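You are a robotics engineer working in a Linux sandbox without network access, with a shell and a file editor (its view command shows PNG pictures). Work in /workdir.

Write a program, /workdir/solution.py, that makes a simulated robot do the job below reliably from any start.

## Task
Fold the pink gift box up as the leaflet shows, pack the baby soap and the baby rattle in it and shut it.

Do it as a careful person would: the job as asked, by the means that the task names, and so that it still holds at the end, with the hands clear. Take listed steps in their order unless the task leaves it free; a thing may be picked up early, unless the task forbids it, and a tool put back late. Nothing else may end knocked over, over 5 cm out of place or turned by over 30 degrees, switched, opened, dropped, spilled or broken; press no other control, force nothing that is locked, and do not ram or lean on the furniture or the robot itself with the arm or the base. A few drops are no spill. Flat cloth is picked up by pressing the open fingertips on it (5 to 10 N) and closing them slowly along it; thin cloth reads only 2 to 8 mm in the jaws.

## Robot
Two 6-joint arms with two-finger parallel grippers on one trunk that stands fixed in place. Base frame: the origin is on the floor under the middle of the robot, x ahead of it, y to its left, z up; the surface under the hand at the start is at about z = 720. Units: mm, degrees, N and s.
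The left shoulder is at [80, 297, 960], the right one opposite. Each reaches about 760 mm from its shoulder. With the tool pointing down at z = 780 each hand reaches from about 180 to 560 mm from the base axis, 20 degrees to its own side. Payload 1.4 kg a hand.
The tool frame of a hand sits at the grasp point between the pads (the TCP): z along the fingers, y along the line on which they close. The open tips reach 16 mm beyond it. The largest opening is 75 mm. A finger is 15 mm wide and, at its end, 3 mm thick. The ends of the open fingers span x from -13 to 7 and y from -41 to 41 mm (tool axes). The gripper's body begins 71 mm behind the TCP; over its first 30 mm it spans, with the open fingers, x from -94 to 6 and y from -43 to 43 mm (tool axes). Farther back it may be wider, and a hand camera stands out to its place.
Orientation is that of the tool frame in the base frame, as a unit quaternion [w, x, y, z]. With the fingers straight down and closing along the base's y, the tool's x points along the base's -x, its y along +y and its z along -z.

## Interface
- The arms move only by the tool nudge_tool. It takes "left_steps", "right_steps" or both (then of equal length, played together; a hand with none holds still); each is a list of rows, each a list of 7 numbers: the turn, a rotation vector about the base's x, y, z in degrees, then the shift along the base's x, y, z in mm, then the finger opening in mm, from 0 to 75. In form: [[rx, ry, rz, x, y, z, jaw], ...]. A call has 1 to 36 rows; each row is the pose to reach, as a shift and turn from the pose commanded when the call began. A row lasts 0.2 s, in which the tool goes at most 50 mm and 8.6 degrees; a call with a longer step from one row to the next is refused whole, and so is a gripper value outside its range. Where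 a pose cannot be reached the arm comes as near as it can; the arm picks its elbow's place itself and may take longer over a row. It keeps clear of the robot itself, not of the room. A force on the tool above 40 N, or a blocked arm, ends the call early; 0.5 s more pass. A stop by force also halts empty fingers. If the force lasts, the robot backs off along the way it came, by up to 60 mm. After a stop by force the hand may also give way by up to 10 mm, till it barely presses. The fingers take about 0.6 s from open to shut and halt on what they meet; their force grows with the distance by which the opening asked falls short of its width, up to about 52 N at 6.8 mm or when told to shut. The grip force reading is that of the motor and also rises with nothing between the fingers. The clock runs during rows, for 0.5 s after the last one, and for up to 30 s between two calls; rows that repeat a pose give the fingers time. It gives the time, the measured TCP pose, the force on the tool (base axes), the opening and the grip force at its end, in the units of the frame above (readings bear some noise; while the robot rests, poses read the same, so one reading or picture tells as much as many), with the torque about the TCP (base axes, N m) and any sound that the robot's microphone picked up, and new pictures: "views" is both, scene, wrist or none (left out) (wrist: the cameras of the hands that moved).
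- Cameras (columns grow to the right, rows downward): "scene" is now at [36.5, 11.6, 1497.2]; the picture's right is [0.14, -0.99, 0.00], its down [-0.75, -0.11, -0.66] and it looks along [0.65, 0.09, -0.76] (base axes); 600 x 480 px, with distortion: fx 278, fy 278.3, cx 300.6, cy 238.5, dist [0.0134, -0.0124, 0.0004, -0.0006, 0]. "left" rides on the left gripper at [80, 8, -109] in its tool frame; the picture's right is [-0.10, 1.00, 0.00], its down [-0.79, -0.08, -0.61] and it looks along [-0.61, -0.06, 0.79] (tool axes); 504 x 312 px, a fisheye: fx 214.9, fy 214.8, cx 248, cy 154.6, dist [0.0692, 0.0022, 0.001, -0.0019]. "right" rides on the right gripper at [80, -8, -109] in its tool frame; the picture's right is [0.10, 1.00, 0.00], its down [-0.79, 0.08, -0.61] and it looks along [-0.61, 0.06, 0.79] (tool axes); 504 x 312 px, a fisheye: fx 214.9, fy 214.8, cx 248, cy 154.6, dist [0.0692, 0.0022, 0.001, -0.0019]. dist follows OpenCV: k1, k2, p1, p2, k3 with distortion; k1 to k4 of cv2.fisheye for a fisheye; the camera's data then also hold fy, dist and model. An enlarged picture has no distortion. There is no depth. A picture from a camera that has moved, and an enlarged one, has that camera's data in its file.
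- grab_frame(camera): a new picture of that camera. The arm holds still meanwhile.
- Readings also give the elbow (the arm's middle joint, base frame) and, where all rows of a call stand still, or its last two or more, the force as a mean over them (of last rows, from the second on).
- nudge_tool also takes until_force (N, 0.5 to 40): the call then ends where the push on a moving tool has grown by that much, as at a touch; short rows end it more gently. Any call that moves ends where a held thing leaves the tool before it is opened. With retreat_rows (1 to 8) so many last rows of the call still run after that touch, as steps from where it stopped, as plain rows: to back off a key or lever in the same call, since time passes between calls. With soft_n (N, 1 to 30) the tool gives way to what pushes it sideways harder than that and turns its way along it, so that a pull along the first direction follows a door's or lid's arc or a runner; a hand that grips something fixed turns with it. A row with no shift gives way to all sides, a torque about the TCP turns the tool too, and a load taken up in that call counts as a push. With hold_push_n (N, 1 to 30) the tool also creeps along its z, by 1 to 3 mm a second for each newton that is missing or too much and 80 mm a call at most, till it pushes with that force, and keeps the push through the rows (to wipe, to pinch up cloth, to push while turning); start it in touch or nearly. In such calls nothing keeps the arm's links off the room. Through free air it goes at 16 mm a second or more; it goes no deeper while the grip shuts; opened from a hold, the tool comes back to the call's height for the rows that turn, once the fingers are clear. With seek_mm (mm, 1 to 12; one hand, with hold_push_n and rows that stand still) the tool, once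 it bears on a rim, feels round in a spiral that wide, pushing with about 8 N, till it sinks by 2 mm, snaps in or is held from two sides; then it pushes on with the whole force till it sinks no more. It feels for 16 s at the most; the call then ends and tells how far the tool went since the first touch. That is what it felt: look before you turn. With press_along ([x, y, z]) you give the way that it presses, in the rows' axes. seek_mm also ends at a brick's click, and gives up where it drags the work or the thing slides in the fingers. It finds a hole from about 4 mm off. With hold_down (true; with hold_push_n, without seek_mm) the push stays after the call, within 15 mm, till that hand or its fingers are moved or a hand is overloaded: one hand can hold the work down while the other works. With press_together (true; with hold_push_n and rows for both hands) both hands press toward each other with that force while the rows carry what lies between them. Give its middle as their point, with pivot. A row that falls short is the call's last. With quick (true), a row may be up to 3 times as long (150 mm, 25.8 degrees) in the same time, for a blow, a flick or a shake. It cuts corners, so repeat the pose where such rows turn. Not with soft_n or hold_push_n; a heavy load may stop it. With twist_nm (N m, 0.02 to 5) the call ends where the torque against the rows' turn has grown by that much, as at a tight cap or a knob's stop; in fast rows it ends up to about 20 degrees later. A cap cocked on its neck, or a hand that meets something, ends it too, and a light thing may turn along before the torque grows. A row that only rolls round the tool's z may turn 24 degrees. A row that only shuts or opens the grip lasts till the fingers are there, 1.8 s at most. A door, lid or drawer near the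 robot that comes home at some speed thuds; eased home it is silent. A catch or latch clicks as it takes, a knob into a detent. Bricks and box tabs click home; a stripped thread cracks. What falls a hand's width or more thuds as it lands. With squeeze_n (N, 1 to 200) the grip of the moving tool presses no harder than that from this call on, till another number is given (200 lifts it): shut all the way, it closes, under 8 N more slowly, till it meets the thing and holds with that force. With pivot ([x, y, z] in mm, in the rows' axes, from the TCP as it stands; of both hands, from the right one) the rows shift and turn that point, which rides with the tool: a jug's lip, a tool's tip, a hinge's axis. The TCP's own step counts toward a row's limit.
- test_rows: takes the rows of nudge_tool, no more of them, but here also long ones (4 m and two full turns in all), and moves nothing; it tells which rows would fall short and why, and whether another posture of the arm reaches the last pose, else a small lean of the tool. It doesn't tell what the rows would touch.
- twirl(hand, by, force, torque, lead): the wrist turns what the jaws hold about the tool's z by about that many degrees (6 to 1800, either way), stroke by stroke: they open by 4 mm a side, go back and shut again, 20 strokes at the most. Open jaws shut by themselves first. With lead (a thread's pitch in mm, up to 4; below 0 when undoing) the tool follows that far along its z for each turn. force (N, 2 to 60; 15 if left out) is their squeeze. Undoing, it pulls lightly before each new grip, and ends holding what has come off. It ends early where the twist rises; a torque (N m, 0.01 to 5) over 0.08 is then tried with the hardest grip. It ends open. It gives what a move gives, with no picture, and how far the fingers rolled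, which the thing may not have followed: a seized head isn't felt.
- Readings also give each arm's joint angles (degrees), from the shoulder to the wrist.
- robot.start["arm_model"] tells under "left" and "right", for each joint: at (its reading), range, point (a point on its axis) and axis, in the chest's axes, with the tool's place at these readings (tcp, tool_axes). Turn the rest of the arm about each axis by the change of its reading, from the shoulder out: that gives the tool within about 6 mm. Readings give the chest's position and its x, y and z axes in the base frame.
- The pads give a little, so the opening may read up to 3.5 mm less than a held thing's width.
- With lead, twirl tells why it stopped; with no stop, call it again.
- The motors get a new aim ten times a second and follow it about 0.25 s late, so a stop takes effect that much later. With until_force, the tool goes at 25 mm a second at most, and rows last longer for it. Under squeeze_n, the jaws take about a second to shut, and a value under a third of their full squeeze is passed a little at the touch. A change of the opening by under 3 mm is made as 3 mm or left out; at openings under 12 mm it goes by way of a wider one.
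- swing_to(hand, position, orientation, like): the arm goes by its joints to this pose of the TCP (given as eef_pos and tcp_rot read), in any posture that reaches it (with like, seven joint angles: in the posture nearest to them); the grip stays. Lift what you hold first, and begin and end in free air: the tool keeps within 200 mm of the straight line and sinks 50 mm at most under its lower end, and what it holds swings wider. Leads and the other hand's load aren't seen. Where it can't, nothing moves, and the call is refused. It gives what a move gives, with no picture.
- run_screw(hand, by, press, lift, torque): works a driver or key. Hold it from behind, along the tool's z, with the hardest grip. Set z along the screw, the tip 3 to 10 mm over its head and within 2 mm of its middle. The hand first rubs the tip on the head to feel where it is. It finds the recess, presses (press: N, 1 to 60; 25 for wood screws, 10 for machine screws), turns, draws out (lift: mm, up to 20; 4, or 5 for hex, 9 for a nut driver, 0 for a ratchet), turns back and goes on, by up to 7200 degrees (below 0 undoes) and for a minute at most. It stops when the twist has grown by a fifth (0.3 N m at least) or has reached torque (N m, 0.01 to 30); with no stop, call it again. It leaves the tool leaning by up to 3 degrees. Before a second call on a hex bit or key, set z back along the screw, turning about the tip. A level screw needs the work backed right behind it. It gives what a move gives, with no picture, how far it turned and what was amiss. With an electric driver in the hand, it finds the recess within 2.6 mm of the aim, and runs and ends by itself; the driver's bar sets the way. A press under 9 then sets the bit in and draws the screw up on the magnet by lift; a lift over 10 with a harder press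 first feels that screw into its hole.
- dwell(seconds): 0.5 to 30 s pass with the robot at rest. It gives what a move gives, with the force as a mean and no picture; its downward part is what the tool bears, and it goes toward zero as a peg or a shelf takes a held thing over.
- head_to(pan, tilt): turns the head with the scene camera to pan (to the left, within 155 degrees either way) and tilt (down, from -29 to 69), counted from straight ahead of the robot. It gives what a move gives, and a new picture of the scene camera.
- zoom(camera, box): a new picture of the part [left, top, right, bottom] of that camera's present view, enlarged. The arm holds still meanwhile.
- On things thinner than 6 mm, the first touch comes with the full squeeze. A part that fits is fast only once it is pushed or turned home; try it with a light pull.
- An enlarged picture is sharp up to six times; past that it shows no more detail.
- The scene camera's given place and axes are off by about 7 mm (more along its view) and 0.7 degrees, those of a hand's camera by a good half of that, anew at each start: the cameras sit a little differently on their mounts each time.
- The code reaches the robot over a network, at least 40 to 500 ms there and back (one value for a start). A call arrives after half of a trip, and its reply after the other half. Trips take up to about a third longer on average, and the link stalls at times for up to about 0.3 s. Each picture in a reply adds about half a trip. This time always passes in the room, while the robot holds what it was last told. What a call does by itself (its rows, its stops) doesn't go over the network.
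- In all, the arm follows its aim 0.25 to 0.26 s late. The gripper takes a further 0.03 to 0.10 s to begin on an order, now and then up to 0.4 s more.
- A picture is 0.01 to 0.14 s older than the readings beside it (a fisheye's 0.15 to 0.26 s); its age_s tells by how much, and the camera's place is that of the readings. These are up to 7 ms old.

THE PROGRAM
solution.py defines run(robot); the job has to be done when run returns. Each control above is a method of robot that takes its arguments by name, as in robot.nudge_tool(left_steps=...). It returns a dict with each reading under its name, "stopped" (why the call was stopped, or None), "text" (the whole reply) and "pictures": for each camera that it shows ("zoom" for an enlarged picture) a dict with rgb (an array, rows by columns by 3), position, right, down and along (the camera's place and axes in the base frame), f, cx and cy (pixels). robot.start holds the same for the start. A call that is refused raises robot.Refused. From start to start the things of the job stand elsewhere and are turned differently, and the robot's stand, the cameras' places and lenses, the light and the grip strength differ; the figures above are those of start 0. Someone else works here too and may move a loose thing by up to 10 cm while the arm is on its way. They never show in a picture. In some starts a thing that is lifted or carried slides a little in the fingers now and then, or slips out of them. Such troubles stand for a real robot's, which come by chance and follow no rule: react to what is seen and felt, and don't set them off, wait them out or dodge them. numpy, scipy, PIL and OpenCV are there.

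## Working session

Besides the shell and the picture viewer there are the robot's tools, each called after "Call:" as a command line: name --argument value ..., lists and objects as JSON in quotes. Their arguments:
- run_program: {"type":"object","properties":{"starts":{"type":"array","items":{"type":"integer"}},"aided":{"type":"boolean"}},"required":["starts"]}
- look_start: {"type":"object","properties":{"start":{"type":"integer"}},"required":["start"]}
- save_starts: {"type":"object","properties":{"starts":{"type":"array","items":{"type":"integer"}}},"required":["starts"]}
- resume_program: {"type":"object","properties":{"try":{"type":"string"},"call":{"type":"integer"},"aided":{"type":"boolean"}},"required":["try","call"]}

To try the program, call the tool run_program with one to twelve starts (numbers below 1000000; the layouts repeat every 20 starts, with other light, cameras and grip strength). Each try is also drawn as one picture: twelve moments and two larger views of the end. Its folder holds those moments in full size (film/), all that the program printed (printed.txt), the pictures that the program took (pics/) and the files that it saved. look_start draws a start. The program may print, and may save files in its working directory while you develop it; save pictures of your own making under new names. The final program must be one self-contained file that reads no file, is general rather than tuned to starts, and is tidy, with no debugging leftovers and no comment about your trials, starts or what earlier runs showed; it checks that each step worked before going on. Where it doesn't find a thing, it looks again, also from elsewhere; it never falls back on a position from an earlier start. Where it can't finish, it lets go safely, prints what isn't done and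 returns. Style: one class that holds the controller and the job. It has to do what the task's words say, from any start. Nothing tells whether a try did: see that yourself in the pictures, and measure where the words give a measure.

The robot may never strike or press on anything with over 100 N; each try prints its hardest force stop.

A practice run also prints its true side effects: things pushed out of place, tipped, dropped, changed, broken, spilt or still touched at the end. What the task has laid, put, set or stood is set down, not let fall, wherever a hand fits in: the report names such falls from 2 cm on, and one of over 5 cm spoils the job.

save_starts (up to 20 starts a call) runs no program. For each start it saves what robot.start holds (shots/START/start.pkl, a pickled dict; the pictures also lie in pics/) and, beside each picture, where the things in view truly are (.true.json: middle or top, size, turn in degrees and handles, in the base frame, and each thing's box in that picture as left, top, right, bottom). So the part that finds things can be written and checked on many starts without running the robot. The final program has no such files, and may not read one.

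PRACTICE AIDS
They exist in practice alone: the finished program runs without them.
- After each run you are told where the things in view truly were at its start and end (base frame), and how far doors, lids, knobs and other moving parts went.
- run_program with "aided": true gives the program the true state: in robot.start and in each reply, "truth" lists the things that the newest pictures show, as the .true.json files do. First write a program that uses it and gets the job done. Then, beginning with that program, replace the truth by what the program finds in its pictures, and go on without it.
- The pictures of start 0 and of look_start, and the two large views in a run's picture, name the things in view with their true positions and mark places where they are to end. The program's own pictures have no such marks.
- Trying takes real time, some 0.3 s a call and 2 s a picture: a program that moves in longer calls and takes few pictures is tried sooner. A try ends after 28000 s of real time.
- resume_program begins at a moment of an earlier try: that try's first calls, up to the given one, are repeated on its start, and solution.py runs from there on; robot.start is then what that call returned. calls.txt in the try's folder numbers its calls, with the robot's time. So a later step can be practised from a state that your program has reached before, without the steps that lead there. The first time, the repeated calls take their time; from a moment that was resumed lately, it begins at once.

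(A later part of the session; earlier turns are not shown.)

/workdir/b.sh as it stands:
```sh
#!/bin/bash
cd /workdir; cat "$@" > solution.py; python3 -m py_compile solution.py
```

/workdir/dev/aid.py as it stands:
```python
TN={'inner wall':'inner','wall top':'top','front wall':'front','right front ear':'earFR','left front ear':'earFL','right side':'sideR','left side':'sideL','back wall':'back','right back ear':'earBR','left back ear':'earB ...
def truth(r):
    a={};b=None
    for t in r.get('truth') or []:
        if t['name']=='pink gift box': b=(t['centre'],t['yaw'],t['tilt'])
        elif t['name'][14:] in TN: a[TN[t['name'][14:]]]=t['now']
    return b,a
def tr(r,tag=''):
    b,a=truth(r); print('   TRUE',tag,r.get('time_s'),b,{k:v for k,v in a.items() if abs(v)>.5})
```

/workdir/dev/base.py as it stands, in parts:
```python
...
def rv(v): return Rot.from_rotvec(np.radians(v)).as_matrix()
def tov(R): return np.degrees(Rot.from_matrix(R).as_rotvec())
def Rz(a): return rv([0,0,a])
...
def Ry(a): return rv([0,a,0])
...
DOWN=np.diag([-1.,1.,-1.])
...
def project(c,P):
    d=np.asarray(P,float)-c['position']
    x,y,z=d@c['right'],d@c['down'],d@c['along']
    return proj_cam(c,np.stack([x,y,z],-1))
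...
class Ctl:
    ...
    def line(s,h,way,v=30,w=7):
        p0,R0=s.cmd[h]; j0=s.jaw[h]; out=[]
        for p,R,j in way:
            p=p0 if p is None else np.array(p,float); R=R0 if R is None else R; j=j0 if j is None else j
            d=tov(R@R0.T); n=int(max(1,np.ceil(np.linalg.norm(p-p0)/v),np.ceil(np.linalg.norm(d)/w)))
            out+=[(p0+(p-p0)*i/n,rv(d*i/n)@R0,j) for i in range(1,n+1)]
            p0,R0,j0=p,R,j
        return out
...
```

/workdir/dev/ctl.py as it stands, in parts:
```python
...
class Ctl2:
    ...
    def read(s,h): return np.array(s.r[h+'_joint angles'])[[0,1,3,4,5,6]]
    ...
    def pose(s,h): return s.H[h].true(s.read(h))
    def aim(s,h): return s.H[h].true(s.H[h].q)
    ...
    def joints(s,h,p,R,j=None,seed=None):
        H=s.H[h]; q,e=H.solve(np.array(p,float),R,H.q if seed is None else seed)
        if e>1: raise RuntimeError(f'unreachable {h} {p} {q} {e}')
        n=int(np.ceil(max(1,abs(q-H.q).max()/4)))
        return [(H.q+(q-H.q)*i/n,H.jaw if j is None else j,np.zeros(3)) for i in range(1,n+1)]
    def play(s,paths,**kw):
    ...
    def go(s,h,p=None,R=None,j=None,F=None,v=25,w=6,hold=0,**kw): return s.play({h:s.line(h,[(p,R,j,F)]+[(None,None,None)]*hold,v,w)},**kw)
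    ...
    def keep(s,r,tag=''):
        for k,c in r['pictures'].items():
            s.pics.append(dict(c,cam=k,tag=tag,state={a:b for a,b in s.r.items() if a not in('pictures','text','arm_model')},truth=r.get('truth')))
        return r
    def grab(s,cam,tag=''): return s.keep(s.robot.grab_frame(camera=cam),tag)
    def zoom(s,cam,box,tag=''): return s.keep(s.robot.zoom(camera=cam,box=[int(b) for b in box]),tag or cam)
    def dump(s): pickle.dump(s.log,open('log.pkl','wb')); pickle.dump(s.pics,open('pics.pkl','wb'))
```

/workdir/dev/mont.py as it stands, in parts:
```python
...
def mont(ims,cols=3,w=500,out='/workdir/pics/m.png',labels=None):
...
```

Call:
run_program --starts '[0]' --aided true

```text
start 0: the program crashed; ended at 28 s after 17 calls; force stops 0; side effects: gift box is still touched; picture: runs/013_start0/film.png
truly, at the start (base frame, mm): pink gift box middle [429.0, 115.0, 721.0], turned 178.0 degrees; baby soap middle [547.0, 313.0, 729.0], turned 113.0 degrees; pink gift box inside top [429.0, 113.0, 723.0], turned 178.0 degrees; baby rattle middle [533.0, -309.0, 729.0], turned 130.0 degrees; pink gift box inner wall middle [434.0, 268.0, 721.0], turned to -0.0 degrees (shut 90.0, open 0.0); pink gift box wall top middle [433.0, 238.0, 721.0], turned to -0.0 degrees (shut 90.0, open 0.0); pink gift box front wall middle [432.0, 208.0, 721.0], turned to -0.0 degrees (shut 90.0, open 0.0); pink gift box right front ear middle [319.0, 211.0, 721.0], turned to -0.0 degrees (shut 90.0, open 0.0); pink gift box left front ear middle [545.0, 204.0, 721.0], turned to -0.0 degrees (shut 90.0, open 0.0); pink gift box right side middle [316.0, 119.0, 721.0], turned to -0.0 degrees (shut 90.0, open 0.0); pink gift box left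 side middle [542.0, 112.0, 721.0], turned to -0.0 degrees (shut 90.0, open 0.0); pink gift box back wall middle [426.0, 22.0, 721.0], turned to -0.0 degrees (shut 90.0, open 0.0); pink gift box right back ear middle [313.0, 26.0, 721.0], turned to 0.0 degrees (shut 90.0, open 0.0); pink gift box left back ear middle [539.0, 19.0, 721.0], turned to 0.0 degrees (shut 90.0, open 0.0); pink gift box lid middle [423.0, -66.0, 721.0], turned to -0.0 degrees (shut 90.0, open 0.0); pink gift box right lid wing middle [321.0, -66.0, 721.0], turned to 0.0 degrees (shut 90.0, open 0.0)
truly, at the end (base frame, mm): pink gift box middle [422.0, 114.0, 721.0], turned 179.0 degrees; pink gift box inside top [421.0, 113.0, 723.0], turned 179.0 degrees; baby rattle middle [533.0, -309.0, 729.0], turned 130.0 degrees; pink gift box right side middle [308.0, 117.0, 722.0], turned to 0.1 degrees (shut 90.0, open 0.0); pink gift box right front ear middle [311.0, 209.0, 722.0], turned to 0.0 degrees (shut 90.0, open 0.0); pink gift box right back ear middle [306.0, 24.0, 722.0], turned to 0.0 degrees (shut 90.0, open 0.0); pink gift box front wall middle [424.0, 208.0, 722.0], turned to 0.0 degrees (shut 90.0, open 0.0); pink gift box back wall middle [419.0, 21.0, 722.0], turned to 0.0 degrees (shut 90.0, open 0.0); pink gift box wall top middle [424.0, 238.0, 722.0], turned to 0.0 degrees (shut 90.0, open 0.0); pink gift box inner wall middle [425.0, 267.0, 722.0], turned to -0.0 degrees (shut 90.0, open 0.0); pink gift box left side middle [535.0, 112.0, 722.0], turned to 0.0 degrees (shut 90.0, open 0.0); pink gift box right lid wing middle [316.0, -68.0, 722.0], turned to 0.0 degrees (shut 90.0, open 0.0); pink gift box lid middle [418.0, -67.0, 722.0], turned to -0.0 degrees (shut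 90.0, open 0.0); pink gift box left front ear middle [537.0, 204.0, 722.0], turned to 0.0 degrees (shut 90.0, open 0.0); pink gift box left back ear middle [532.0, 19.0, 722.0], turned to 0.0 degrees (shut 90.0, open 0.0); pink gift box left lid wing middle [519.0, -72.0, 722.0], turned to 0.0 degrees (shut 90.0, open 0.0)
truly, parts that move: pink gift box inner wall turns from 90 (shut) to 0 (open) degrees: -0 at the start, -0 to -0 on the way, -0 at the end; pink gift box wall top turns from 90 (shut) to 0 (open) degrees: -0 at the start, -0 to -0 on the way, 0 at the end; pink gift box front wall turns from 90 (shut) to 0 (open) degrees: -0 at the start, -0 to -0 on the way, 0 at the end; pink gift box right front ear turns from 90 (shut) to 0 (open) degrees: -0 at the start, -0 to -0 on the way, 0 at the end; pink gift box left front ear turns from 90 (shut) to 0 (open) degrees: -0 at the start, -0 to -0 on the way, 0 at the end; pink gift box right side turns from 90 (shut) to 0 (open) degrees: -0 at the start, -0 to 10 on the way, 0.1 at the end; pink gift box left side turns from 90 (shut) to 0 (open) degrees: -0 at the start, -0 to -0 on the way, 0 at the end; pink gift box back wall turns from 90 (shut) to 0 (open) degrees: -0 at the start, -0 to -0 on the way, 0 at the end
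9.0, 115.0] (178.0, 0) {}
press in [72.6 -2.   3.3] out [148.6  -2.7   0.4] j 74.9 0.0 F [-1.1, -1.1, 15.9] [429.0, 115.0] (178.0, 0) {}
72 in [73.  -2.8  3. ] out [145.6  -3.3   1. ] j 71.4 0.0 F [-6.0, 0.3, 12.6] [428.0, 115.0] (178.0, 0) {}
68 in [73.3 -2.3  3.1] out [142.   -2.8   1. ] j 67.5 0.0 F [-5.5, 1.2, 13.6] [428.0, 115.0] (178.0, 0) {}
sq in [74.6 -3.1  2.5] out [141.7  -3.4   0.9] j 65.9 7.7 F [-3.8, -1.1, 17.2] [428.0, 115.0] (178.0, 0) {}
('phi', 2) in [74.8 -1.8  2.6] out [141.5  -2.3   4.7] j 65.5 7.6 F [-3.4, 1.0, 15.8] [428.0, 115.0] (178.0, 0) {'sideR': 4.6}
('phi', 6) in [73.8 -1.8  3. ] out [140.1  -2.2   9.9] j 65.5 6.0 F [-3.5, 1.8, 16.8] [428.0, 115.0] (178.0, 0) {'sideR': 10.0}
('phi', 10) in [74.7 -0.7  3. ] out [132.7  -1.   13.1] j 57.7 0.1 F [-1.3, 1.4, 17.4] [427.0, 115.0] (178.0, 0) {}
('phi', 15) in [77.4  0.2  3. ] out [112.3   0.1  11.5] j 34.7 0.0 F [-1.2, 1.3, 13.1] [425.0, 115.0] (178.0, 0) {}
('phi', 20) in [82.1  2.3  2.4] out [83.3  2.3  2.8] j 0.0 0.0 F [-1.2, 0.8, 12.6] [422.0, 114.0] (179.0, 0) {}
('phi', 25) in [79.8  1.6  1.3] out [80.9  1.6  1.8] j 0.0 0.0 F [-3.8, 1.1, 15.3] [422.0, 114.0] (179.0, 0) {}
('phi', 30) in [79.5  1.7  0.8] out [80.5  1.7  1.4] j 0.0 0.1 F [-4.2, 2.3, 15.2] [422.0, 114.0] (179.0, 0) {}
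('phi', 35) in [79.3  1.9  0.3] out [80.2  1.9  1. ] j 0.0 0.2 F [-4.7, 0.8, 16.1] [422.0, 114.0] (179.0, 0) {}
Traceback (most recent call last):
  File "solution.py", line 180, in run
    try: job(s,robot)
         ~~~^^^^^^^^^
  File "solution.py", line 204, in job
    s.go('left',tcp(W(xi,0,3),RL(phi),j),RL(phi),j=0,w=1.5,v=3); show(('phi',phi))
    ~~~~^^^^^^^^^^^^^^^^^^^^^^^^^^^^^^^^^^^^^^^^^^^^^^^^^^^^^^^
  File "solution.py", line 158, in go
    def go(s,h,p=None,R=None,j=None,F=None,v=25,w=6,hold=0,**kw): return s.play({h:s.line(h,[(p,R,j,F)]+[(None,None,None)]*hold,v,w)},**kw)
                                                                                   ~~~~~~^^^^^^^^^^^^^^^^^^^^^^^^^^^^^^^^^^^^^^^^^^^
  File "solution.py", line 121, in line
    if e>1: raise RuntimeError(f'unreachable {h} {p} {q} {e}')
            ^^^^^^^^^^^^^^^^^^^^^^^^^^^^^^^^^^^^^^^^^^^^^^^^^^
RuntimeError: unreachable left [359.6 117.3 735.6] [ 29.7  77.8  48.2  89.9  72.6 -68.2] 12.297321536324587
```

```bash
cd /workdir; cat > dev/e6.py <<'E'
def run(robot):
    s=Ctl2(robot)
    try: job(s,robot)
    finally: s.dump()
def job(s,robot):
    s.H['left'].off=np.array([-0.07,-1.38,1.19,-1.22,0.04,0.15]); s.H['right'].off=np.array([1.23,-1.0,1.2,-2.15,2.56,0])
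    Rb,tb=Rz(178.1),np.array([429,115,720.])
    W=lambda x,y,z:Rb@[x,y,z]+tb
    s.keep(robot.head_to(pan=10,tilt=60)); H=s.H['left']
    RL=lambda phi:Rz(-1.9)@Ry(phi)@Rz(-90)@DOWN
    def tcp(P,R,j,f=1): return P-R@[0,f*(j/2+.6),16]
    def show(tag):
        p,R=s.pose('left'); b,a=truth(s.r); j=s.r['left_opening']
        print(tag,s.r['time_s'],'in',((p+R@[0,j/2+.6,16]-tb)@Rb)[::2],'out',((p+R@[0,-j/2-.6,16]-tb)@Rb)[::2],'j',j,s.r['left_finger_force'],'F',s.r['left_ft_force'],b[0][:2],{k:v for k,v in a.items() if abs(v)>.5})
    def inner():
        p,R=s.pose('left'); return ((p+R@[0,s.r['left_opening']/2+.6,16]-tb)@Rb)[0]
    R=RL(-2.2)
    s.play({'left':s.joints('left',tcp(W(66,0,60),R,75),R,75),'right':s.joints('right',[330,-300,950],DOWN,75)})
    for sq,N,phis in ((12,24,(6,6,6,6,12,12,18,24,30)),(10,22,(20,20,30))):
        tb[:2]=truth(s.r)[0][0][:2]; xi=66; R=RL(-2.2)
        s.go('left',tcp(W(xi,0,14),R,75),R,75,v=10); s.go('left',tcp(W(xi,0,3),R,75),v=3)
        H.at=np.array([0,-10,16.])
        s.go('left',F=[0,0,-10]); show('press')
        s.go('left',j=68,hold=2); show(68)
        s.go('left',F=[0,0,-N]);s.go('left',j=0,hold=3,squeeze_n=sq); show('sq')
        for phi in phis:
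            j=s.r['left_opening']; H.at=np.array([0,j/2,16.]); xi=inner()
            if j<50: break
            s.go('left',tcp(W(xi,0,3),RL(phi),j),RL(phi),j=0,w=4,v=5); show(('phi',phi))
        s.go('left',F=[0,0,0]); 
        s.go('left',s.aim('left')[0]+[0,0,20],j=75,v=10,hold=3); show('up')
        s.r=robot.dwell(seconds=5); show('wait')
        if truth(s.r)[1]['sideR']>3: break
E
./b.sh dev/base.py dev/ctl.py dev/aid.py dev/e6.py
```

```text
(no output)
```

Call:
run_program --starts '[0]' --aided true

```text
start 0: the program ran to its end; ended at 43 s after 19 calls; force stops 0; side effects: none; picture: runs/014_start0/film.png
truly, at the start (base frame, mm): pink gift box middle [429.0, 115.0, 721.0], turned 178.0 degrees; baby soap middle [547.0, 313.0, 729.0], turned 113.0 degrees; pink gift box inside top [429.0, 113.0, 723.0], turned 178.0 degrees; baby rattle middle [533.0, -309.0, 729.0], turned 130.0 degrees; pink gift box inner wall middle [434.0, 268.0, 721.0], turned to -0.0 degrees (shut 90.0, open 0.0); pink gift box wall top middle [433.0, 238.0, 721.0], turned to -0.0 degrees (shut 90.0, open 0.0); pink gift box front wall middle [432.0, 208.0, 721.0], turned to -0.0 degrees (shut 90.0, open 0.0); pink gift box right front ear middle [319.0, 211.0, 721.0], turned to -0.0 degrees (shut 90.0, open 0.0); pink gift box left front ear middle [545.0, 204.0, 721.0], turned to -0.0 degrees (shut 90.0, open 0.0); pink gift box right side middle [316.0, 119.0, 721.0], turned to -0.0 degrees (shut 90.0, open 0.0); pink gift box left side middle [542.0, 112.0, 721.0], turned to -0.0 degrees (shut 90.0, open 0.0); pink gift box back wall middle [426.0, 22.0, 721.0], turned to -0.0 degrees (shut 90.0, open 0.0); pink gift box right back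 ear middle [313.0, 26.0, 721.0], turned to 0.0 degrees (shut 90.0, open 0.0); pink gift box left back ear middle [539.0, 19.0, 721.0], turned to 0.0 degrees (shut 90.0, open 0.0); pink gift box lid middle [423.0, -66.0, 721.0], turned to -0.0 degrees (shut 90.0, open 0.0); pink gift box right lid wing middle [321.0, -66.0, 721.0], turned to 0.0 degrees (shut 90.0, open 0.0)
truly, at the end (base frame, mm): pink gift box middle [426.0, 114.0, 722.0], turned 179.0 degrees; baby soap middle [547.0, 313.0, 729.0], turned 113.0 degrees; pink gift box inside top [426.0, 113.0, 723.0], turned 179.0 degrees; baby rattle middle [533.0, -309.0, 729.0], turned 130.0 degrees; pink gift box right side middle [313.0, 117.0, 727.0], turned to 11.9 degrees (shut 90.0, open 0.0); pink gift box right front ear middle [316.0, 210.0, 727.0], turned to 0.1 degrees (shut 90.0, open 0.0); pink gift box right back ear middle [311.0, 25.0, 727.0], turned to 0.0 degrees (shut 90.0, open 0.0); pink gift box front wall middle [428.0, 208.0, 722.0], turned to 0.0 degrees (shut 90.0, open 0.0); pink gift box back wall middle [424.0, 21.0, 722.0], turned to 0.0 degrees (shut 90.0, open 0.0); pink gift box wall top middle [429.0, 237.0, 722.0], turned to -0.0 degrees (shut 90.0, open 0.0); pink gift box inner wall middle [430.0, 267.0, 722.0], turned to -0.0 degrees (shut 90.0, open 0.0); pink gift box right lid wing middle [320.0, -67.0, 722.0], turned to 0.0 degrees (shut 90.0, open 0.0); pink gift box left side middle [539.0, 111.0, 722.0], turned to 0.0 degrees (shut 90.0, open 0.0); pink gift box lid middle [421.0, -67.0, 722.0], turned to -0.0 degrees (shut 90.0, open 0.0); pink gift box left front ear middle [541.0, 204.0, 722.0], turned to 0.0 degrees (shut 90.0, open 0.0); pink gift box left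 back ear middle [537.0, 19.0, 722.0], turned to 0.0 degrees (shut 90.0, open 0.0)
truly, parts that move: pink gift box inner wall turns from 90 (shut) to 0 (open) degrees: -0 at the start, -0 to -0 on the way, -0 at the end; pink gift box wall top turns from 90 (shut) to 0 (open) degrees: -0 at the start, -0 to -0 on the way, -0 at the end; pink gift box front wall turns from 90 (shut) to 0 (open) degrees: -0 at the start, -0 to 0.1 on the way, 0 at the end; pink gift box right front ear turns from 90 (shut) to 0 (open) degrees: -0 at the start, -0 to 0.1 on the way, 0.1 at the end; pink gift box left front ear turns from 90 (shut) to 0 (open) degrees: -0 at the start, -0 to -0 on the way, 0 at the end; pink gift box right side turns from 90 (shut) to 0 (open) degrees: -0 at the start, -0 to 26.3 on the way, 11.9 at the end; pink gift box left side turns from 90 (shut) to 0 (open) degrees: -0 at the start, -0 to -0 on the way, 0 at the end; pink gift box back wall turns from 90 (shut) to 0 (open) degrees: -0 at the start, -0 to -0 on the way, 0 at the end
press 10.3 in [69.4  2.8] out [145.5  -0. ] j 74.9 0.0 F [-0.5, -1.3, 15.8] [429.0, 115.0] {}
68 11.8 in [72.   2.9] out [141.4   0.1] j 68.2 2.9 F [-1.0, -0.1, 16.6] [428.0, 115.0] {}
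sq 20.8 in [73.4  1.8] out [142.1  -1. ] j 67.5 10.3 F [-1.4, 0.7, 30.7] [428.0, 115.0] {}
('phi', 6) 22.3 in [72.7  1.8] out [140.7   8.6] j 67.1 8.5 F [-4.1, -0.1, 26.1] [428.0, 115.0] {'sideR': 10.5}
('phi', 6) 23.2 in [72.3  2. ] out [140.2   9.2] j 67.1 8.1 F [-3.5, 0.7, 26.4] [428.0, 115.0] {'sideR': 11.1}
('phi', 6) 24.1 in [72.8  1.9] out [140.7   9.4] j 67.1 8.1 F [-3.7, 1.7, 26.2] [428.0, 115.0] {'sideR': 11.2}
('phi', 6) 24.9 in [74.7  1.2] out [142.5   8.9] j 67.1 7.6 F [0.5, -1.2, 24.4] [428.0, 115.0] {'sideR': 11.2}
('phi', 12) 26.5 in [71.7  2.1] out [137.8  15.6] j 66.3 12.9 F [-4.1, 0.9, 24.7] [428.0, 115.0] {'sideR': 18.4}
('phi', 12) 27.4 in [72.   1.9] out [137.5  16.1] j 65.9 12.7 F [-4.7, 0.4, 24.8] [428.0, 115.0] {'sideR': 19.1}
('phi', 18) 28.5 in [71.   1.2] out [134.5  21.4] j 65.5 8.1 F [-2.8, 0.9, 25.7] [428.0, 115.0] {'sideR': 26.3}
('phi', 24) 31.8 in [83.7  1.6] out [113.2  14.8] j 31.2 0.0 F [-0.1, 0.3, 22.3] [429.0, 115.0] {'sideR': 11.9}
up 37.4 in [60.4 24. ] out [130.3  54.1] j 74.9 0.1 F [0.8, 0.2, -2.3] [426.0, 114.0] {'sideR': 11.9}
wait 43.1 in [60.4 24. ] out [130.3  54.1] j 74.9 0.1 F [0.0, -0.6, -1.4] [426.0, 114.0] {'sideR': 11.9}
```

```bash
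cd /workdir
cat > dev/t9.py <<'E'
import pickle,numpy as np,cv2,sys
sys.path.insert(0,'dev'); from mont import mont
exec(open('dev/base.py').read())
ims=[]
for k in range(20):
    S=pickle.load(open(f'shots/{k}/start.pkl','rb')); c=S['pictures']['scene']
    ys=np.arange(550,-550,-2.75); xs=np.arange(800,100,-2.75)
    P=np.stack([*np.meshgrid(xs,ys,indexing='ij'),np.full((len(xs),len(ys)),720.)],-1)
    uv=project(c,P).astype(np.float32); im=cv2.remap(c['rgb'][...,::-1],uv[...,0],uv[...,1],cv2.INTER_CUBIC)
    for x in (240,390,540): cv2.line(im,(0,int((800-x)/2.75)),(400,int((800-x)/2.75)),(255,0,0),1)
    cv2.line(im,(200,0),(200,300),(255,0,0),1)
    ims.append(im)
mont(ims,4,400,labels=range(20))
E
python3 dev/t9.py
```

```text
(no output)
```

View /workdir/pics/m.png

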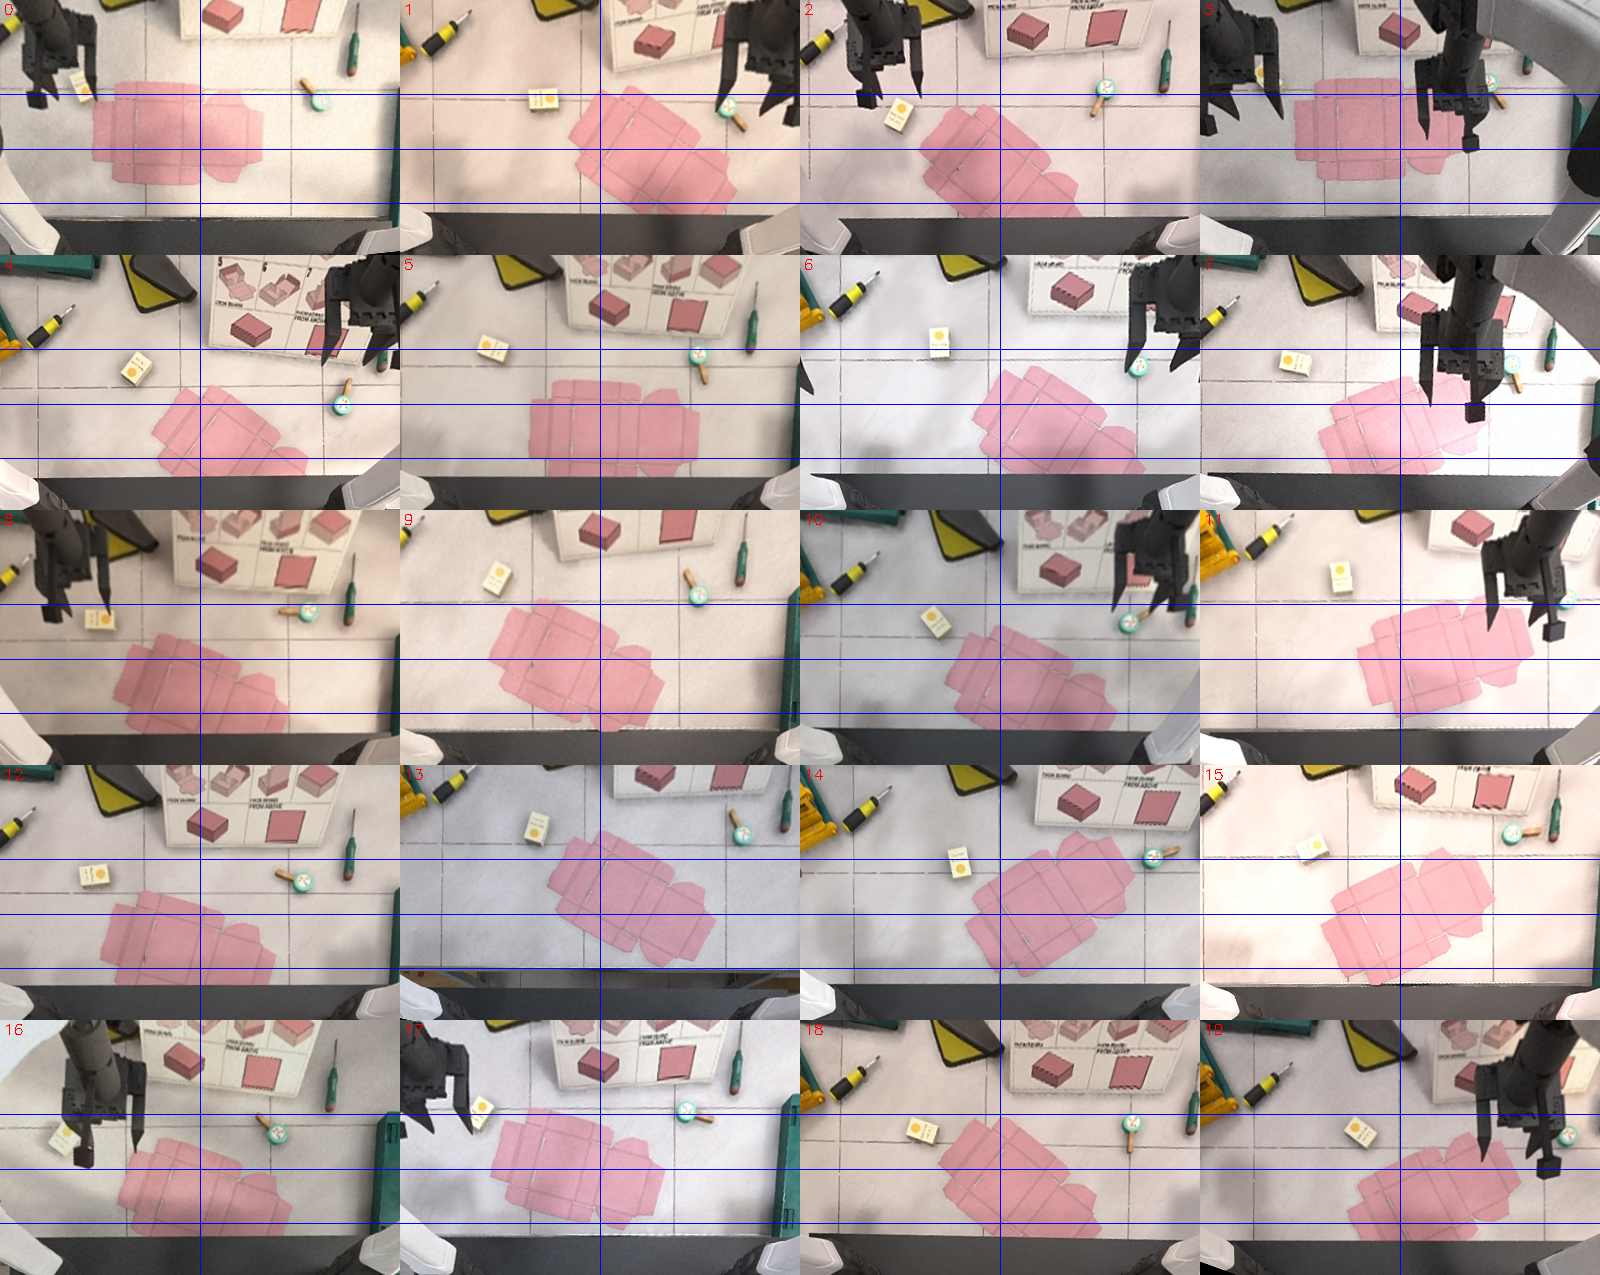

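```bash
cd /workdir; cat > dev/prim.py <<'E'
UP=np.array([0,0,1.])
OFF={'left':np.array([-0.07,-1.38,1.19,-1.22,0.04,0.15]),'right':np.array([1.23,-1.0,1.2,-2.15,2.56,0])}
def sind(a): return np.sin(np.radians(a))
def cosd(a): return np.cos(np.radians(a))
class Job(Ctl2):
    def __init__(s,robot):
        super().__init__(robot); s.ang={}
        for h in s.H: s.H[h].off=OFF[h]
        s.see()
    def see(s):
        b,a=truth(s.r)
        if b: s.Rb,s.tb=Rz(b[1]),np.array([b[0][0],b[0][1],720.]); s.box=b
        s.ang.update(a)
    def W(s,*p): return s.Rb@np.array(p if len(p)==3 else p[0],float)+s.tb
    def st(s,tag,h=None):
        old=dict(s.ang); s.see(); o=''
        if h:
            p,R=s.pose(h); o=f"tip {(p+R@[0,0,16]-s.tb)@s.Rb} j {s.r[h+'_opening']} {s.r[h+'_finger_force']} F {s.r[h+'_ft_force']}"
        print(tag,s.r['time_s'],o,s.box[0][:2],s.box[1:],{k:v for k,v in s.ang.items() if abs(v-old.get(k,0))>.25})
    def park(s,h):
        return s.joints(h,[300,380 if h=='left' else -380,930],DOWN,75)
    def tool(s,u,phi,f):
        u=s.Rb@np.array([*u,0.]); z=-UP*cosd(phi)+u*sind(phi); y=-f*(u*cosd(phi)+UP*sind(phi))
        return np.array([np.cross(y,z),y,z]).T
    def drag(s,h,at,goal,yaw,R,N=6):
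        P=s.W(*at,3); R=s.Rb@R; H=s.H[h]; H.at=np.array([0,0,16.])
        s.play({h:s.joints(h,P+UP*70,R,75)}); s.go(h,P+UP*26,v=15); s.go(h,P+UP*16,v=3); s.go(h,F=[0,0,-N]); s.st('press',h)
        Rg=Rz(yaw); Pg=Rg@[*at,3]+[*goal,720]
        s.go(h,Pg+UP*16,Rg@s.Rb.T@R,v=8,w=3,hold=3); s.st('drag',h)
        s.go(h,F=[0,0,0]); s.go(h,s.aim(h)[0]+UP*60,v=15); s.st('up',h)
    def pinch(s,h,c,u,L,f,name,end=22,N=22):
        H=s.H[h]; c=np.array([*c,3.]); U=np.array([*u,0.])
        def row(a,phi,j,dz=0,jc=None,F=None):
            R=s.tool(u,phi,f); return (s.W(c-U*a)+UP*dz-R@[0,f*(j/2+.6),16],R,j if jc is None else jc,F)
        def run(rows,v=6,w=4,**kw): s.play({h:s.line(h,rows,v,w)},**kw)
        a=76.2-L-4
        s.play({h:s.joints(h,*row(a,-2.2,75,70)[:3])})
        H.at=np.array([0,-f*10,16.])
        run([row(a,-2.2,75,10)],v=20); run([row(a,-2.2,75),row(a,-2.2,75,F=[0,0,-10])],v=3); s.st('land',h)
        run([row(a,-2.2,75,jc=68),row(a,-2.2,75,jc=68),row(a-2,-2.2,71,jc=68,F=[0,0,-N]),row(a-2,-2.2,71,jc=62),row(a-2,-2.2,71,jc=62)],squeeze_n=12); s.st('sq',h)
        j=s.r[h+'_opening']; a=j+1.2-L; H.at=np.array([0,f*j/2,16.])
        run([row(a,20,j-2,jc=j-8)]); s.st('lift',h)
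        for phi1,amax in ((30,22),(25,28)):
            run([row(a,H_phi(s,h,U),s.r[h+'_opening'],jc=75),row(a,10,75),row(a,-2,75)],w=6); s.st('open',h)
            th=s.ang[name]; e=L*cosd(th)+1.5*sind(th); a=min(amax,76.2-e-4)
            run([row(a,-2,75,F=[0,0,-3]),row(a,-2,75,F=[0,0,-N])]);
            j=a+e-1.2; H.at=np.array([0,f*j/2,16.])
            run([row(a,-2,j,jc=j-5),row(a,-2,j,jc=j-5)]); s.st('sq',h)
            hh=L*sind(th+2); rows=[]
            for phi in np.arange(2,phi1+1,4):
                d=np.degrees(np.arcsin(min(1,(hh+a*sind(phi))/L))); j=a*cosd(phi)+L*cosd(d)+1.5*sind(d)-1.2
                rows.append(row(a,phi,j,jc=max(0,j-6)))
                if d>65: break
            run(rows); s.st(('lift',phi,round(phi+d)),h)
        H.at=np.array([0,0,16.])
        run([row(a,phi,j,F=[0,0,-10],jc=j-6)]+[row(a+(3-a)*k,phi+(end-phi)*k,j*(1-k)+3*k,jc=max(0,(j-6)*(1-k))) for k in np.linspace(.15,1,7)]+[row(3,end,3,jc=0)]*3); s.st('shut',h)
        s.grab(h)
        run([row(3,end,3,jc=0,F=[0,0,0]),row(3,end,3,dz=3,jc=0),row(3,5,3,dz=3,jc=0),row(3,5,3,dz=3,jc=25),row(3,5,3,dz=3,jc=25),row(3,5,3,dz=80,jc=25)],v=15,w=5); s.st('off',h)
def H_phi(s,h,U):
    return np.degrees(np.arcsin(s.aim(h)[1][:,2]@(s.Rb@U)))
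def run(robot):
    s=Job(robot)
    try: job(s,robot)
    finally: s.dump()
E
cat > dev/e7.py <<'E'
def job(s,robot):
    s.keep(robot.head_to(pan=0,tilt=62)); s.play({'right':s.park('right')})
    s.drag('left',(0,0),(380,90),180,Rz(180)@DOWN)
    s.pinch('left',(86.5,-10),(1,0),53.3,1,'sideR')
    s.pinch('left',(-86.5,-10),(-1,0),53.3,-1,'sideL')
    s.play({'left':s.park('left')}); s.zoom('scene',[170,170,430,378]); s.st('end')
E
./b.sh dev/base.py dev/ctl.py dev/aid.py dev/prim.py dev/e7.py
```

```text
(no output)
```

Call:
run_program --starts '[0]' --aided true

```text
start 0: the program ran to its end; ended at 124 s after 43 calls; force stops 0; side effects: none; picture: runs/015_start0/film.png
truly, at the start (base frame, mm): pink gift box middle [429.0, 115.0, 721.0], turned 178.0 degrees; baby soap middle [547.0, 313.0, 729.0], turned 113.0 degrees; pink gift box inside top [429.0, 113.0, 723.0], turned 178.0 degrees; baby rattle middle [533.0, -309.0, 729.0], turned 130.0 degrees; pink gift box inner wall middle [434.0, 268.0, 721.0], turned to -0.0 degrees (shut 90.0, open 0.0); pink gift box wall top middle [433.0, 238.0, 721.0], turned to -0.0 degrees (shut 90.0, open 0.0); pink gift box front wall middle [432.0, 208.0, 721.0], turned to -0.0 degrees (shut 90.0, open 0.0); pink gift box right front ear middle [319.0, 211.0, 721.0], turned to -0.0 degrees (shut 90.0, open 0.0); pink gift box left front ear middle [545.0, 204.0, 721.0], turned to -0.0 degrees (shut 90.0, open 0.0); pink gift box right side middle [316.0, 119.0, 721.0], turned to -0.0 degrees (shut 90.0, open 0.0); pink gift box left side middle [542.0, 112.0, 721.0], turned to -0.0 degrees (shut 90.0, open 0.0); pink gift box back wall middle [426.0, 22.0, 721.0], turned to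 -0.0 degrees (shut 90.0, open 0.0); pink gift box right back ear middle [313.0, 26.0, 721.0], turned to 0.0 degrees (shut 90.0, open 0.0); pink gift box left back ear middle [539.0, 19.0, 721.0], turned to 0.0 degrees (shut 90.0, open 0.0); pink gift box lid middle [423.0, -66.0, 721.0], turned to -0.0 degrees (shut 90.0, open 0.0); pink gift box right lid wing middle [321.0, -66.0, 721.0], turned to 0.0 degrees (shut 90.0, open 0.0)
truly, at the end (base frame, mm): pink gift box middle [412.0, 102.0, 722.0], turned 179.0 degrees; baby soap middle [547.0, 313.0, 729.0], turned 113.0 degrees; pink gift box inside top [412.0, 100.0, 723.0], turned 179.0 degrees; baby rattle middle [533.0, -309.0, 729.0], turned 130.0 degrees; pink gift box inner wall middle [416.0, 254.0, 722.0], turned to -0.0 degrees (shut 90.0, open 0.0); pink gift box right front ear middle [302.0, 197.0, 726.0], turned to -0.0 degrees (shut 90.0, open 0.0); pink gift box wall top middle [415.0, 225.0, 722.0], turned to -0.0 degrees (shut 90.0, open 0.0); pink gift box front wall middle [414.0, 195.0, 722.0], turned to 0.0 degrees (shut 90.0, open 0.0); pink gift box lid flap middle [406.0, -163.0, 721.0], turned to 0.0 degrees (shut 90.0, open 0.0); pink gift box right side middle [299.0, 105.0, 726.0], turned to 9.9 degrees (shut 90.0, open 0.0); pink gift box right lid wing middle [306.0, -80.0, 722.0], turned to 0.0 degrees (shut 90.0, open 0.0); pink gift box left front ear middle [526.0, 192.0, 728.0], turned to -0.0 degrees (shut 90.0, open 0.0); pink gift box lid middle [408.0, -79.0, 722.0], turned to -0.0 degrees (shut 90.0, open 0.0); screwdriver middle [680.0, -419.0, 731.0], turned 84.0 degrees; pink gift box left side middle [524.0, 99.0, 728.0], turned to 14.5 degrees (shut 90.0, open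 0.0); pink gift box left lid wing middle [509.0, -85.0, 722.0], turned to 0.0 degrees (shut 90.0, open 0.0)
truly, parts that move: pink gift box inner wall turns from 90 (shut) to 0 (open) degrees: -0 at the start, -0 to -0 on the way, -0 at the end; pink gift box wall top turns from 90 (shut) to 0 (open) degrees: -0 at the start, -0 to -0 on the way, -0 at the end; pink gift box front wall turns from 90 (shut) to 0 (open) degrees: -0 at the start, -0 to 0.1 on the way, 0 at the end; pink gift box right front ear turns from 90 (shut) to 0 (open) degrees: -0 at the start, -0 to -0 on the way, -0 at the end; pink gift box left front ear turns from 90 (shut) to 0 (open) degrees: -0 at the start, -0 to -0 on the way, -0 at the end; pink gift box right side turns from 90 (shut) to 0 (open) degrees: -0 at the start, -0 to 32.1 on the way, 9.9 at the end; pink gift box left side turns from 90 (shut) to 0 (open) degrees: -0 at the start, -0 to 46.5 on the way, 14.5 at the end; pink gift box back wall turns from 90 (shut) to 0 (open) degrees: -0 at the start, -0 to -0 on the way, 0 at the end
74.9 0.0 F [6.3, -0.5, 3.6] [414.0, 104.0] (179.0, 0) {}
up 15.1 tip [32.  16.  62.2] j 74.9 0.1 F [-0.1, 0.4, -1.9] [412.0, 103.0] (179.0, 0) {}
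land 23.9 tip [109.6 -13.2   1.8] j 74.9 0.0 F [-1.6, 0.4, 16.9] [412.0, 103.0] (179.0, 0) {}
sq 32.2 tip [107.9 -12.9   0.6] j 66.3 8.4 F [-0.8, -2.6, 27.2] [410.0, 104.0] (179.0, 0) {}
lift 34.8 tip [102.8 -11.3  12.7] j 62.8 7.4 F [-3.9, 1.1, 23.8] [410.0, 104.0] (179.0, 0) {'sideR': 28.8}
open 36.5 tip [114.5 -11.    2.5] j 74.9 0.4 F [0.9, -0.4, 20.7] [410.0, 104.0] (179.0, 0) {'sideR': 8.6}
sq 43.7 tip [107.5 -12.6   2.1] j 65.1 0.0 F [-2.4, -0.9, 25.1] [409.0, 104.0] (179.0, 0) {}
('lift', np.int64(30), 51) 46.4 tip [ 97.6 -10.1  16.5] j 60.5 0.1 F [-3.3, 1.6, 22.9] [409.0, 104.0] (179.0, 0) {'sideR': 11.0}
open 48.5 tip [114.5 -11.2   2.3] j 74.5 0.1 F [0.9, -0.7, 20.4] [409.0, 104.0] (179.0, 0) {}
sq 55.6 tip [108.8 -13.3   2. ] j 65.1 0.1 F [-3.2, -0.6, 24.4] [409.0, 103.0] (179.0, 0) {}
('lift', np.int64(22), 43) 57.9 tip [101.3 -11.5  13.9] j 62.0 1.4 F [-3.2, 0.0, 23.5] [409.0, 103.0] (179.0, 0) {'sideR': 32.1}
shut 62.3 tip [ 94.4 -12.4   5.9] j 17.9 0.0 F [-3.6, 0.3, 12.9] [413.0, 102.0] (179.0, 0) {'sideR': 11.6}
off 67.5 tip [84.6 -8.2 84.5] j 25.0 0.1 F [0.5, -0.3, -2.0] [414.0, 102.0] (179.0, 0) {'sideR': 9.7}
land 76.3 tip [-105.5  -11.3    0.4] j 74.5 0.1 F [-4.5, 1.4, 13.5] [414.0, 102.0] (179.0, 0) {}
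sq 84.4 tip [-102.9  -12.1   -2.9] j 69.8 14.2 F [4.2, -3.5, 25.4] [415.0, 102.0] (179.0, 0) {}
lift 87.0 tip [-99.  -9.  13.] j 63.2 0.0 F [2.2, 0.2, 18.1] [414.0, 102.0] (179.0, 0) {'sideL': 8.2}
open 88.7 tip [-111.4  -10.8   -0.8] j 74.9 0.0 F [-1.9, 0.6, 23.0] [414.0, 102.0] (179.0, 0) {}
sq 95.7 tip [-106.7   -7.3    0.6] j 66.7 0.0 F [4.4, -0.8, 18.9] [414.0, 102.0] (179.0, 0) {}
('lift', np.int64(30), 51) 98.4 tip [-92.4 -11.   14.9] j 59.7 0.1 F [4.3, -0.9, 17.5] [414.0, 102.0] (179.0, 0) {'sideL': 46.5}
open 100.5 tip [-113.2  -10.6   -0.4] j 74.9 0.0 F [-2.2, 1.3, 22.9] [414.0, 102.0] (179.0, 0) {'sideL': 18.5}
sq 107.5 tip [-109.6   -8.3    1.5] j 68.6 0.1 F [5.1, -1.2, 20.4] [414.0, 101.0] (179.0, 0) {}
('lift', np.int64(22), 52) 110.0 tip [-98.6 -10.2  12.9] j 58.9 0.0 F [2.9, 0.5, 18.9] [413.0, 101.0] (179.0, 0) {'sideL': 40.1}
shut 115.3 tip [-85.5 -11.    3.9] j 0.0 6.9 F [-0.3, 0.3, 11.0] [410.0, 101.0] (179.0, 0) {'sideL': 15.2}
off 120.5 tip [-83.6  -8.9  81.5] j 25.0 0.2 F [-1.2, -0.5, -1.2] [412.0, 102.0] (179.0, 0) {'sideL': 14.5}
end 123.8  [412.0, 102.0] (179.0, 0) {}
```

```bash
cd /workdir; python3 - <<'E'
s=open('dev/prim.py').read()
i=s.index("    def drag("); k=s.index("def H_phi")
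s=s[:i]+'''    def drag(s,h,at,goal,yaw,R,N=15):
        P=s.W(*at,3); R=s.Rb@R; H=s.H[h]; H.at=np.array([0,0,16.]); R0=s.Rb
        s.play({h:s.joints(h,P+UP*70,R,75)}); s.go(h,P+UP*26,v=15); s.go(h,P+UP*16,v=3); s.go(h,F=[0,0,-N]); s.st('press',h)
        Rg=Rz(yaw); Pg=Rg@[*at,3]+[*goal,720]; d=(Pg-P)/np.linalg.norm(Pg-P)
        for F in (3,6,9): s.go(h,F=d*F-UP*N,hold=1); s.st(('F',F),h)
        s.go(h,F=d*7-UP*N)
        for k in (.25,.5,.75,1): s.go(h,P+(Pg-P)*k+UP*16,rv(tov(Rg@R0.T)*k)@R,v=5,w=3,hold=1); s.st('drag',h)
        s.go(h,F=[0,0,0]); s.go(h,s.aim(h)[0]+UP*60,v=15); s.st('up',h)
    def pinch(s,h,c,u,L,f,name,ends=(25,35,45),N=22):
        H=s.H[h]; c=np.array([*c,3.]); U=np.array([*u,0.])
        def row(a,phi,j,dz=0,jc=None,F=None):
            R=s.tool(u,phi,f); return (s.W(c-U*a)+UP*dz-R@[0,f*(j/2+.6),16],R,j if jc is None else jc,F)
        def run(rows,v=6,w=4,**kw): s.play({h:s.line(h,rows,v,w)},**kw)
        def inner():
            p,R=s.pose(h); return (c-(p+R@[0,f*(s.r[h+'_opening']/2+.6),16]-s.tb)@s.Rb)@U
        s.play({h:s.joints(h,*row(20,-2.2,75,70)[:3])})
        for stage in range(5):
            th=s.ang[name]; e=L*cosd(th)+1.5*sind(th); a=min(30,76.2-e-4)
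            H.at=np.array([0,-f*10,16.])
            run([row(a,-2.2,75,10)],v=20); run([row(a,-2.2,75),row(a,-2.2,75,F=[0,0,-8])],v=3)
            j=a+e-1.2
            run([row(a,-2.2,j,jc=j-3)]*2+[row(a-1,-2.2,j-1,jc=j-3,F=[0,0,-N])]+[row(a-1,-2.2,j-1,jc=j-12)]*2,squeeze_n=12); s.st('sq',h)
            phi=-2.2; top=(22,34,34,34,34)[stage]; j0=99
            while True:
                j=s.r[h+'_opening']
                if j<5 or phi>=top and j>j0-2: break
                j0=j; a=inner(); H.at=np.array([0,f*j/2,16.]); phi=min(top,phi+8)
                run([row(a,phi,j-3,jc=max(0,j-9))]); s.st(('  phi',round(phi),'a',round(a)),h)
                if stage==0 and phi>=top: break
            if j<5: break
            run([row(a,phi,j,F=[0,0,-4],jc=j-9),row(a,phi,75,F=[0,0,0]),row(a,phi,75,dz=8),row(a,-2,75,dz=8)],w=6); s.st('open',h)
        for end in ends:
            H.at=np.array([0,0,16.])
            run([row(3,end,3,jc=0,F=[0,0,-10])]*3); s.st(('shut',end),h)
            run([row(3,end,3,jc=0,F=[0,0,-4]),row(3,5,3,jc=0),row(3,5,3,dz=3,jc=0,F=[0,0,0]),row(3,5,3,dz=3,jc=70),row(3,5,3,dz=3,jc=70)],v=15,w=5); s.st('rest',h)
            run([row(3,5,3,dz=3,jc=0)]*4)
        run([row(3,5,3,dz=3,jc=40)]*3+[row(3,5,3,dz=80,jc=40)],v=15,w=5); s.st('off',h)
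'''+s[k:]
open('dev/prim.py','w').write(s)
E
./b.sh dev/base.py dev/ctl.py dev/aid.py dev/prim.py dev/e7.py
```

```text
(no output)
```

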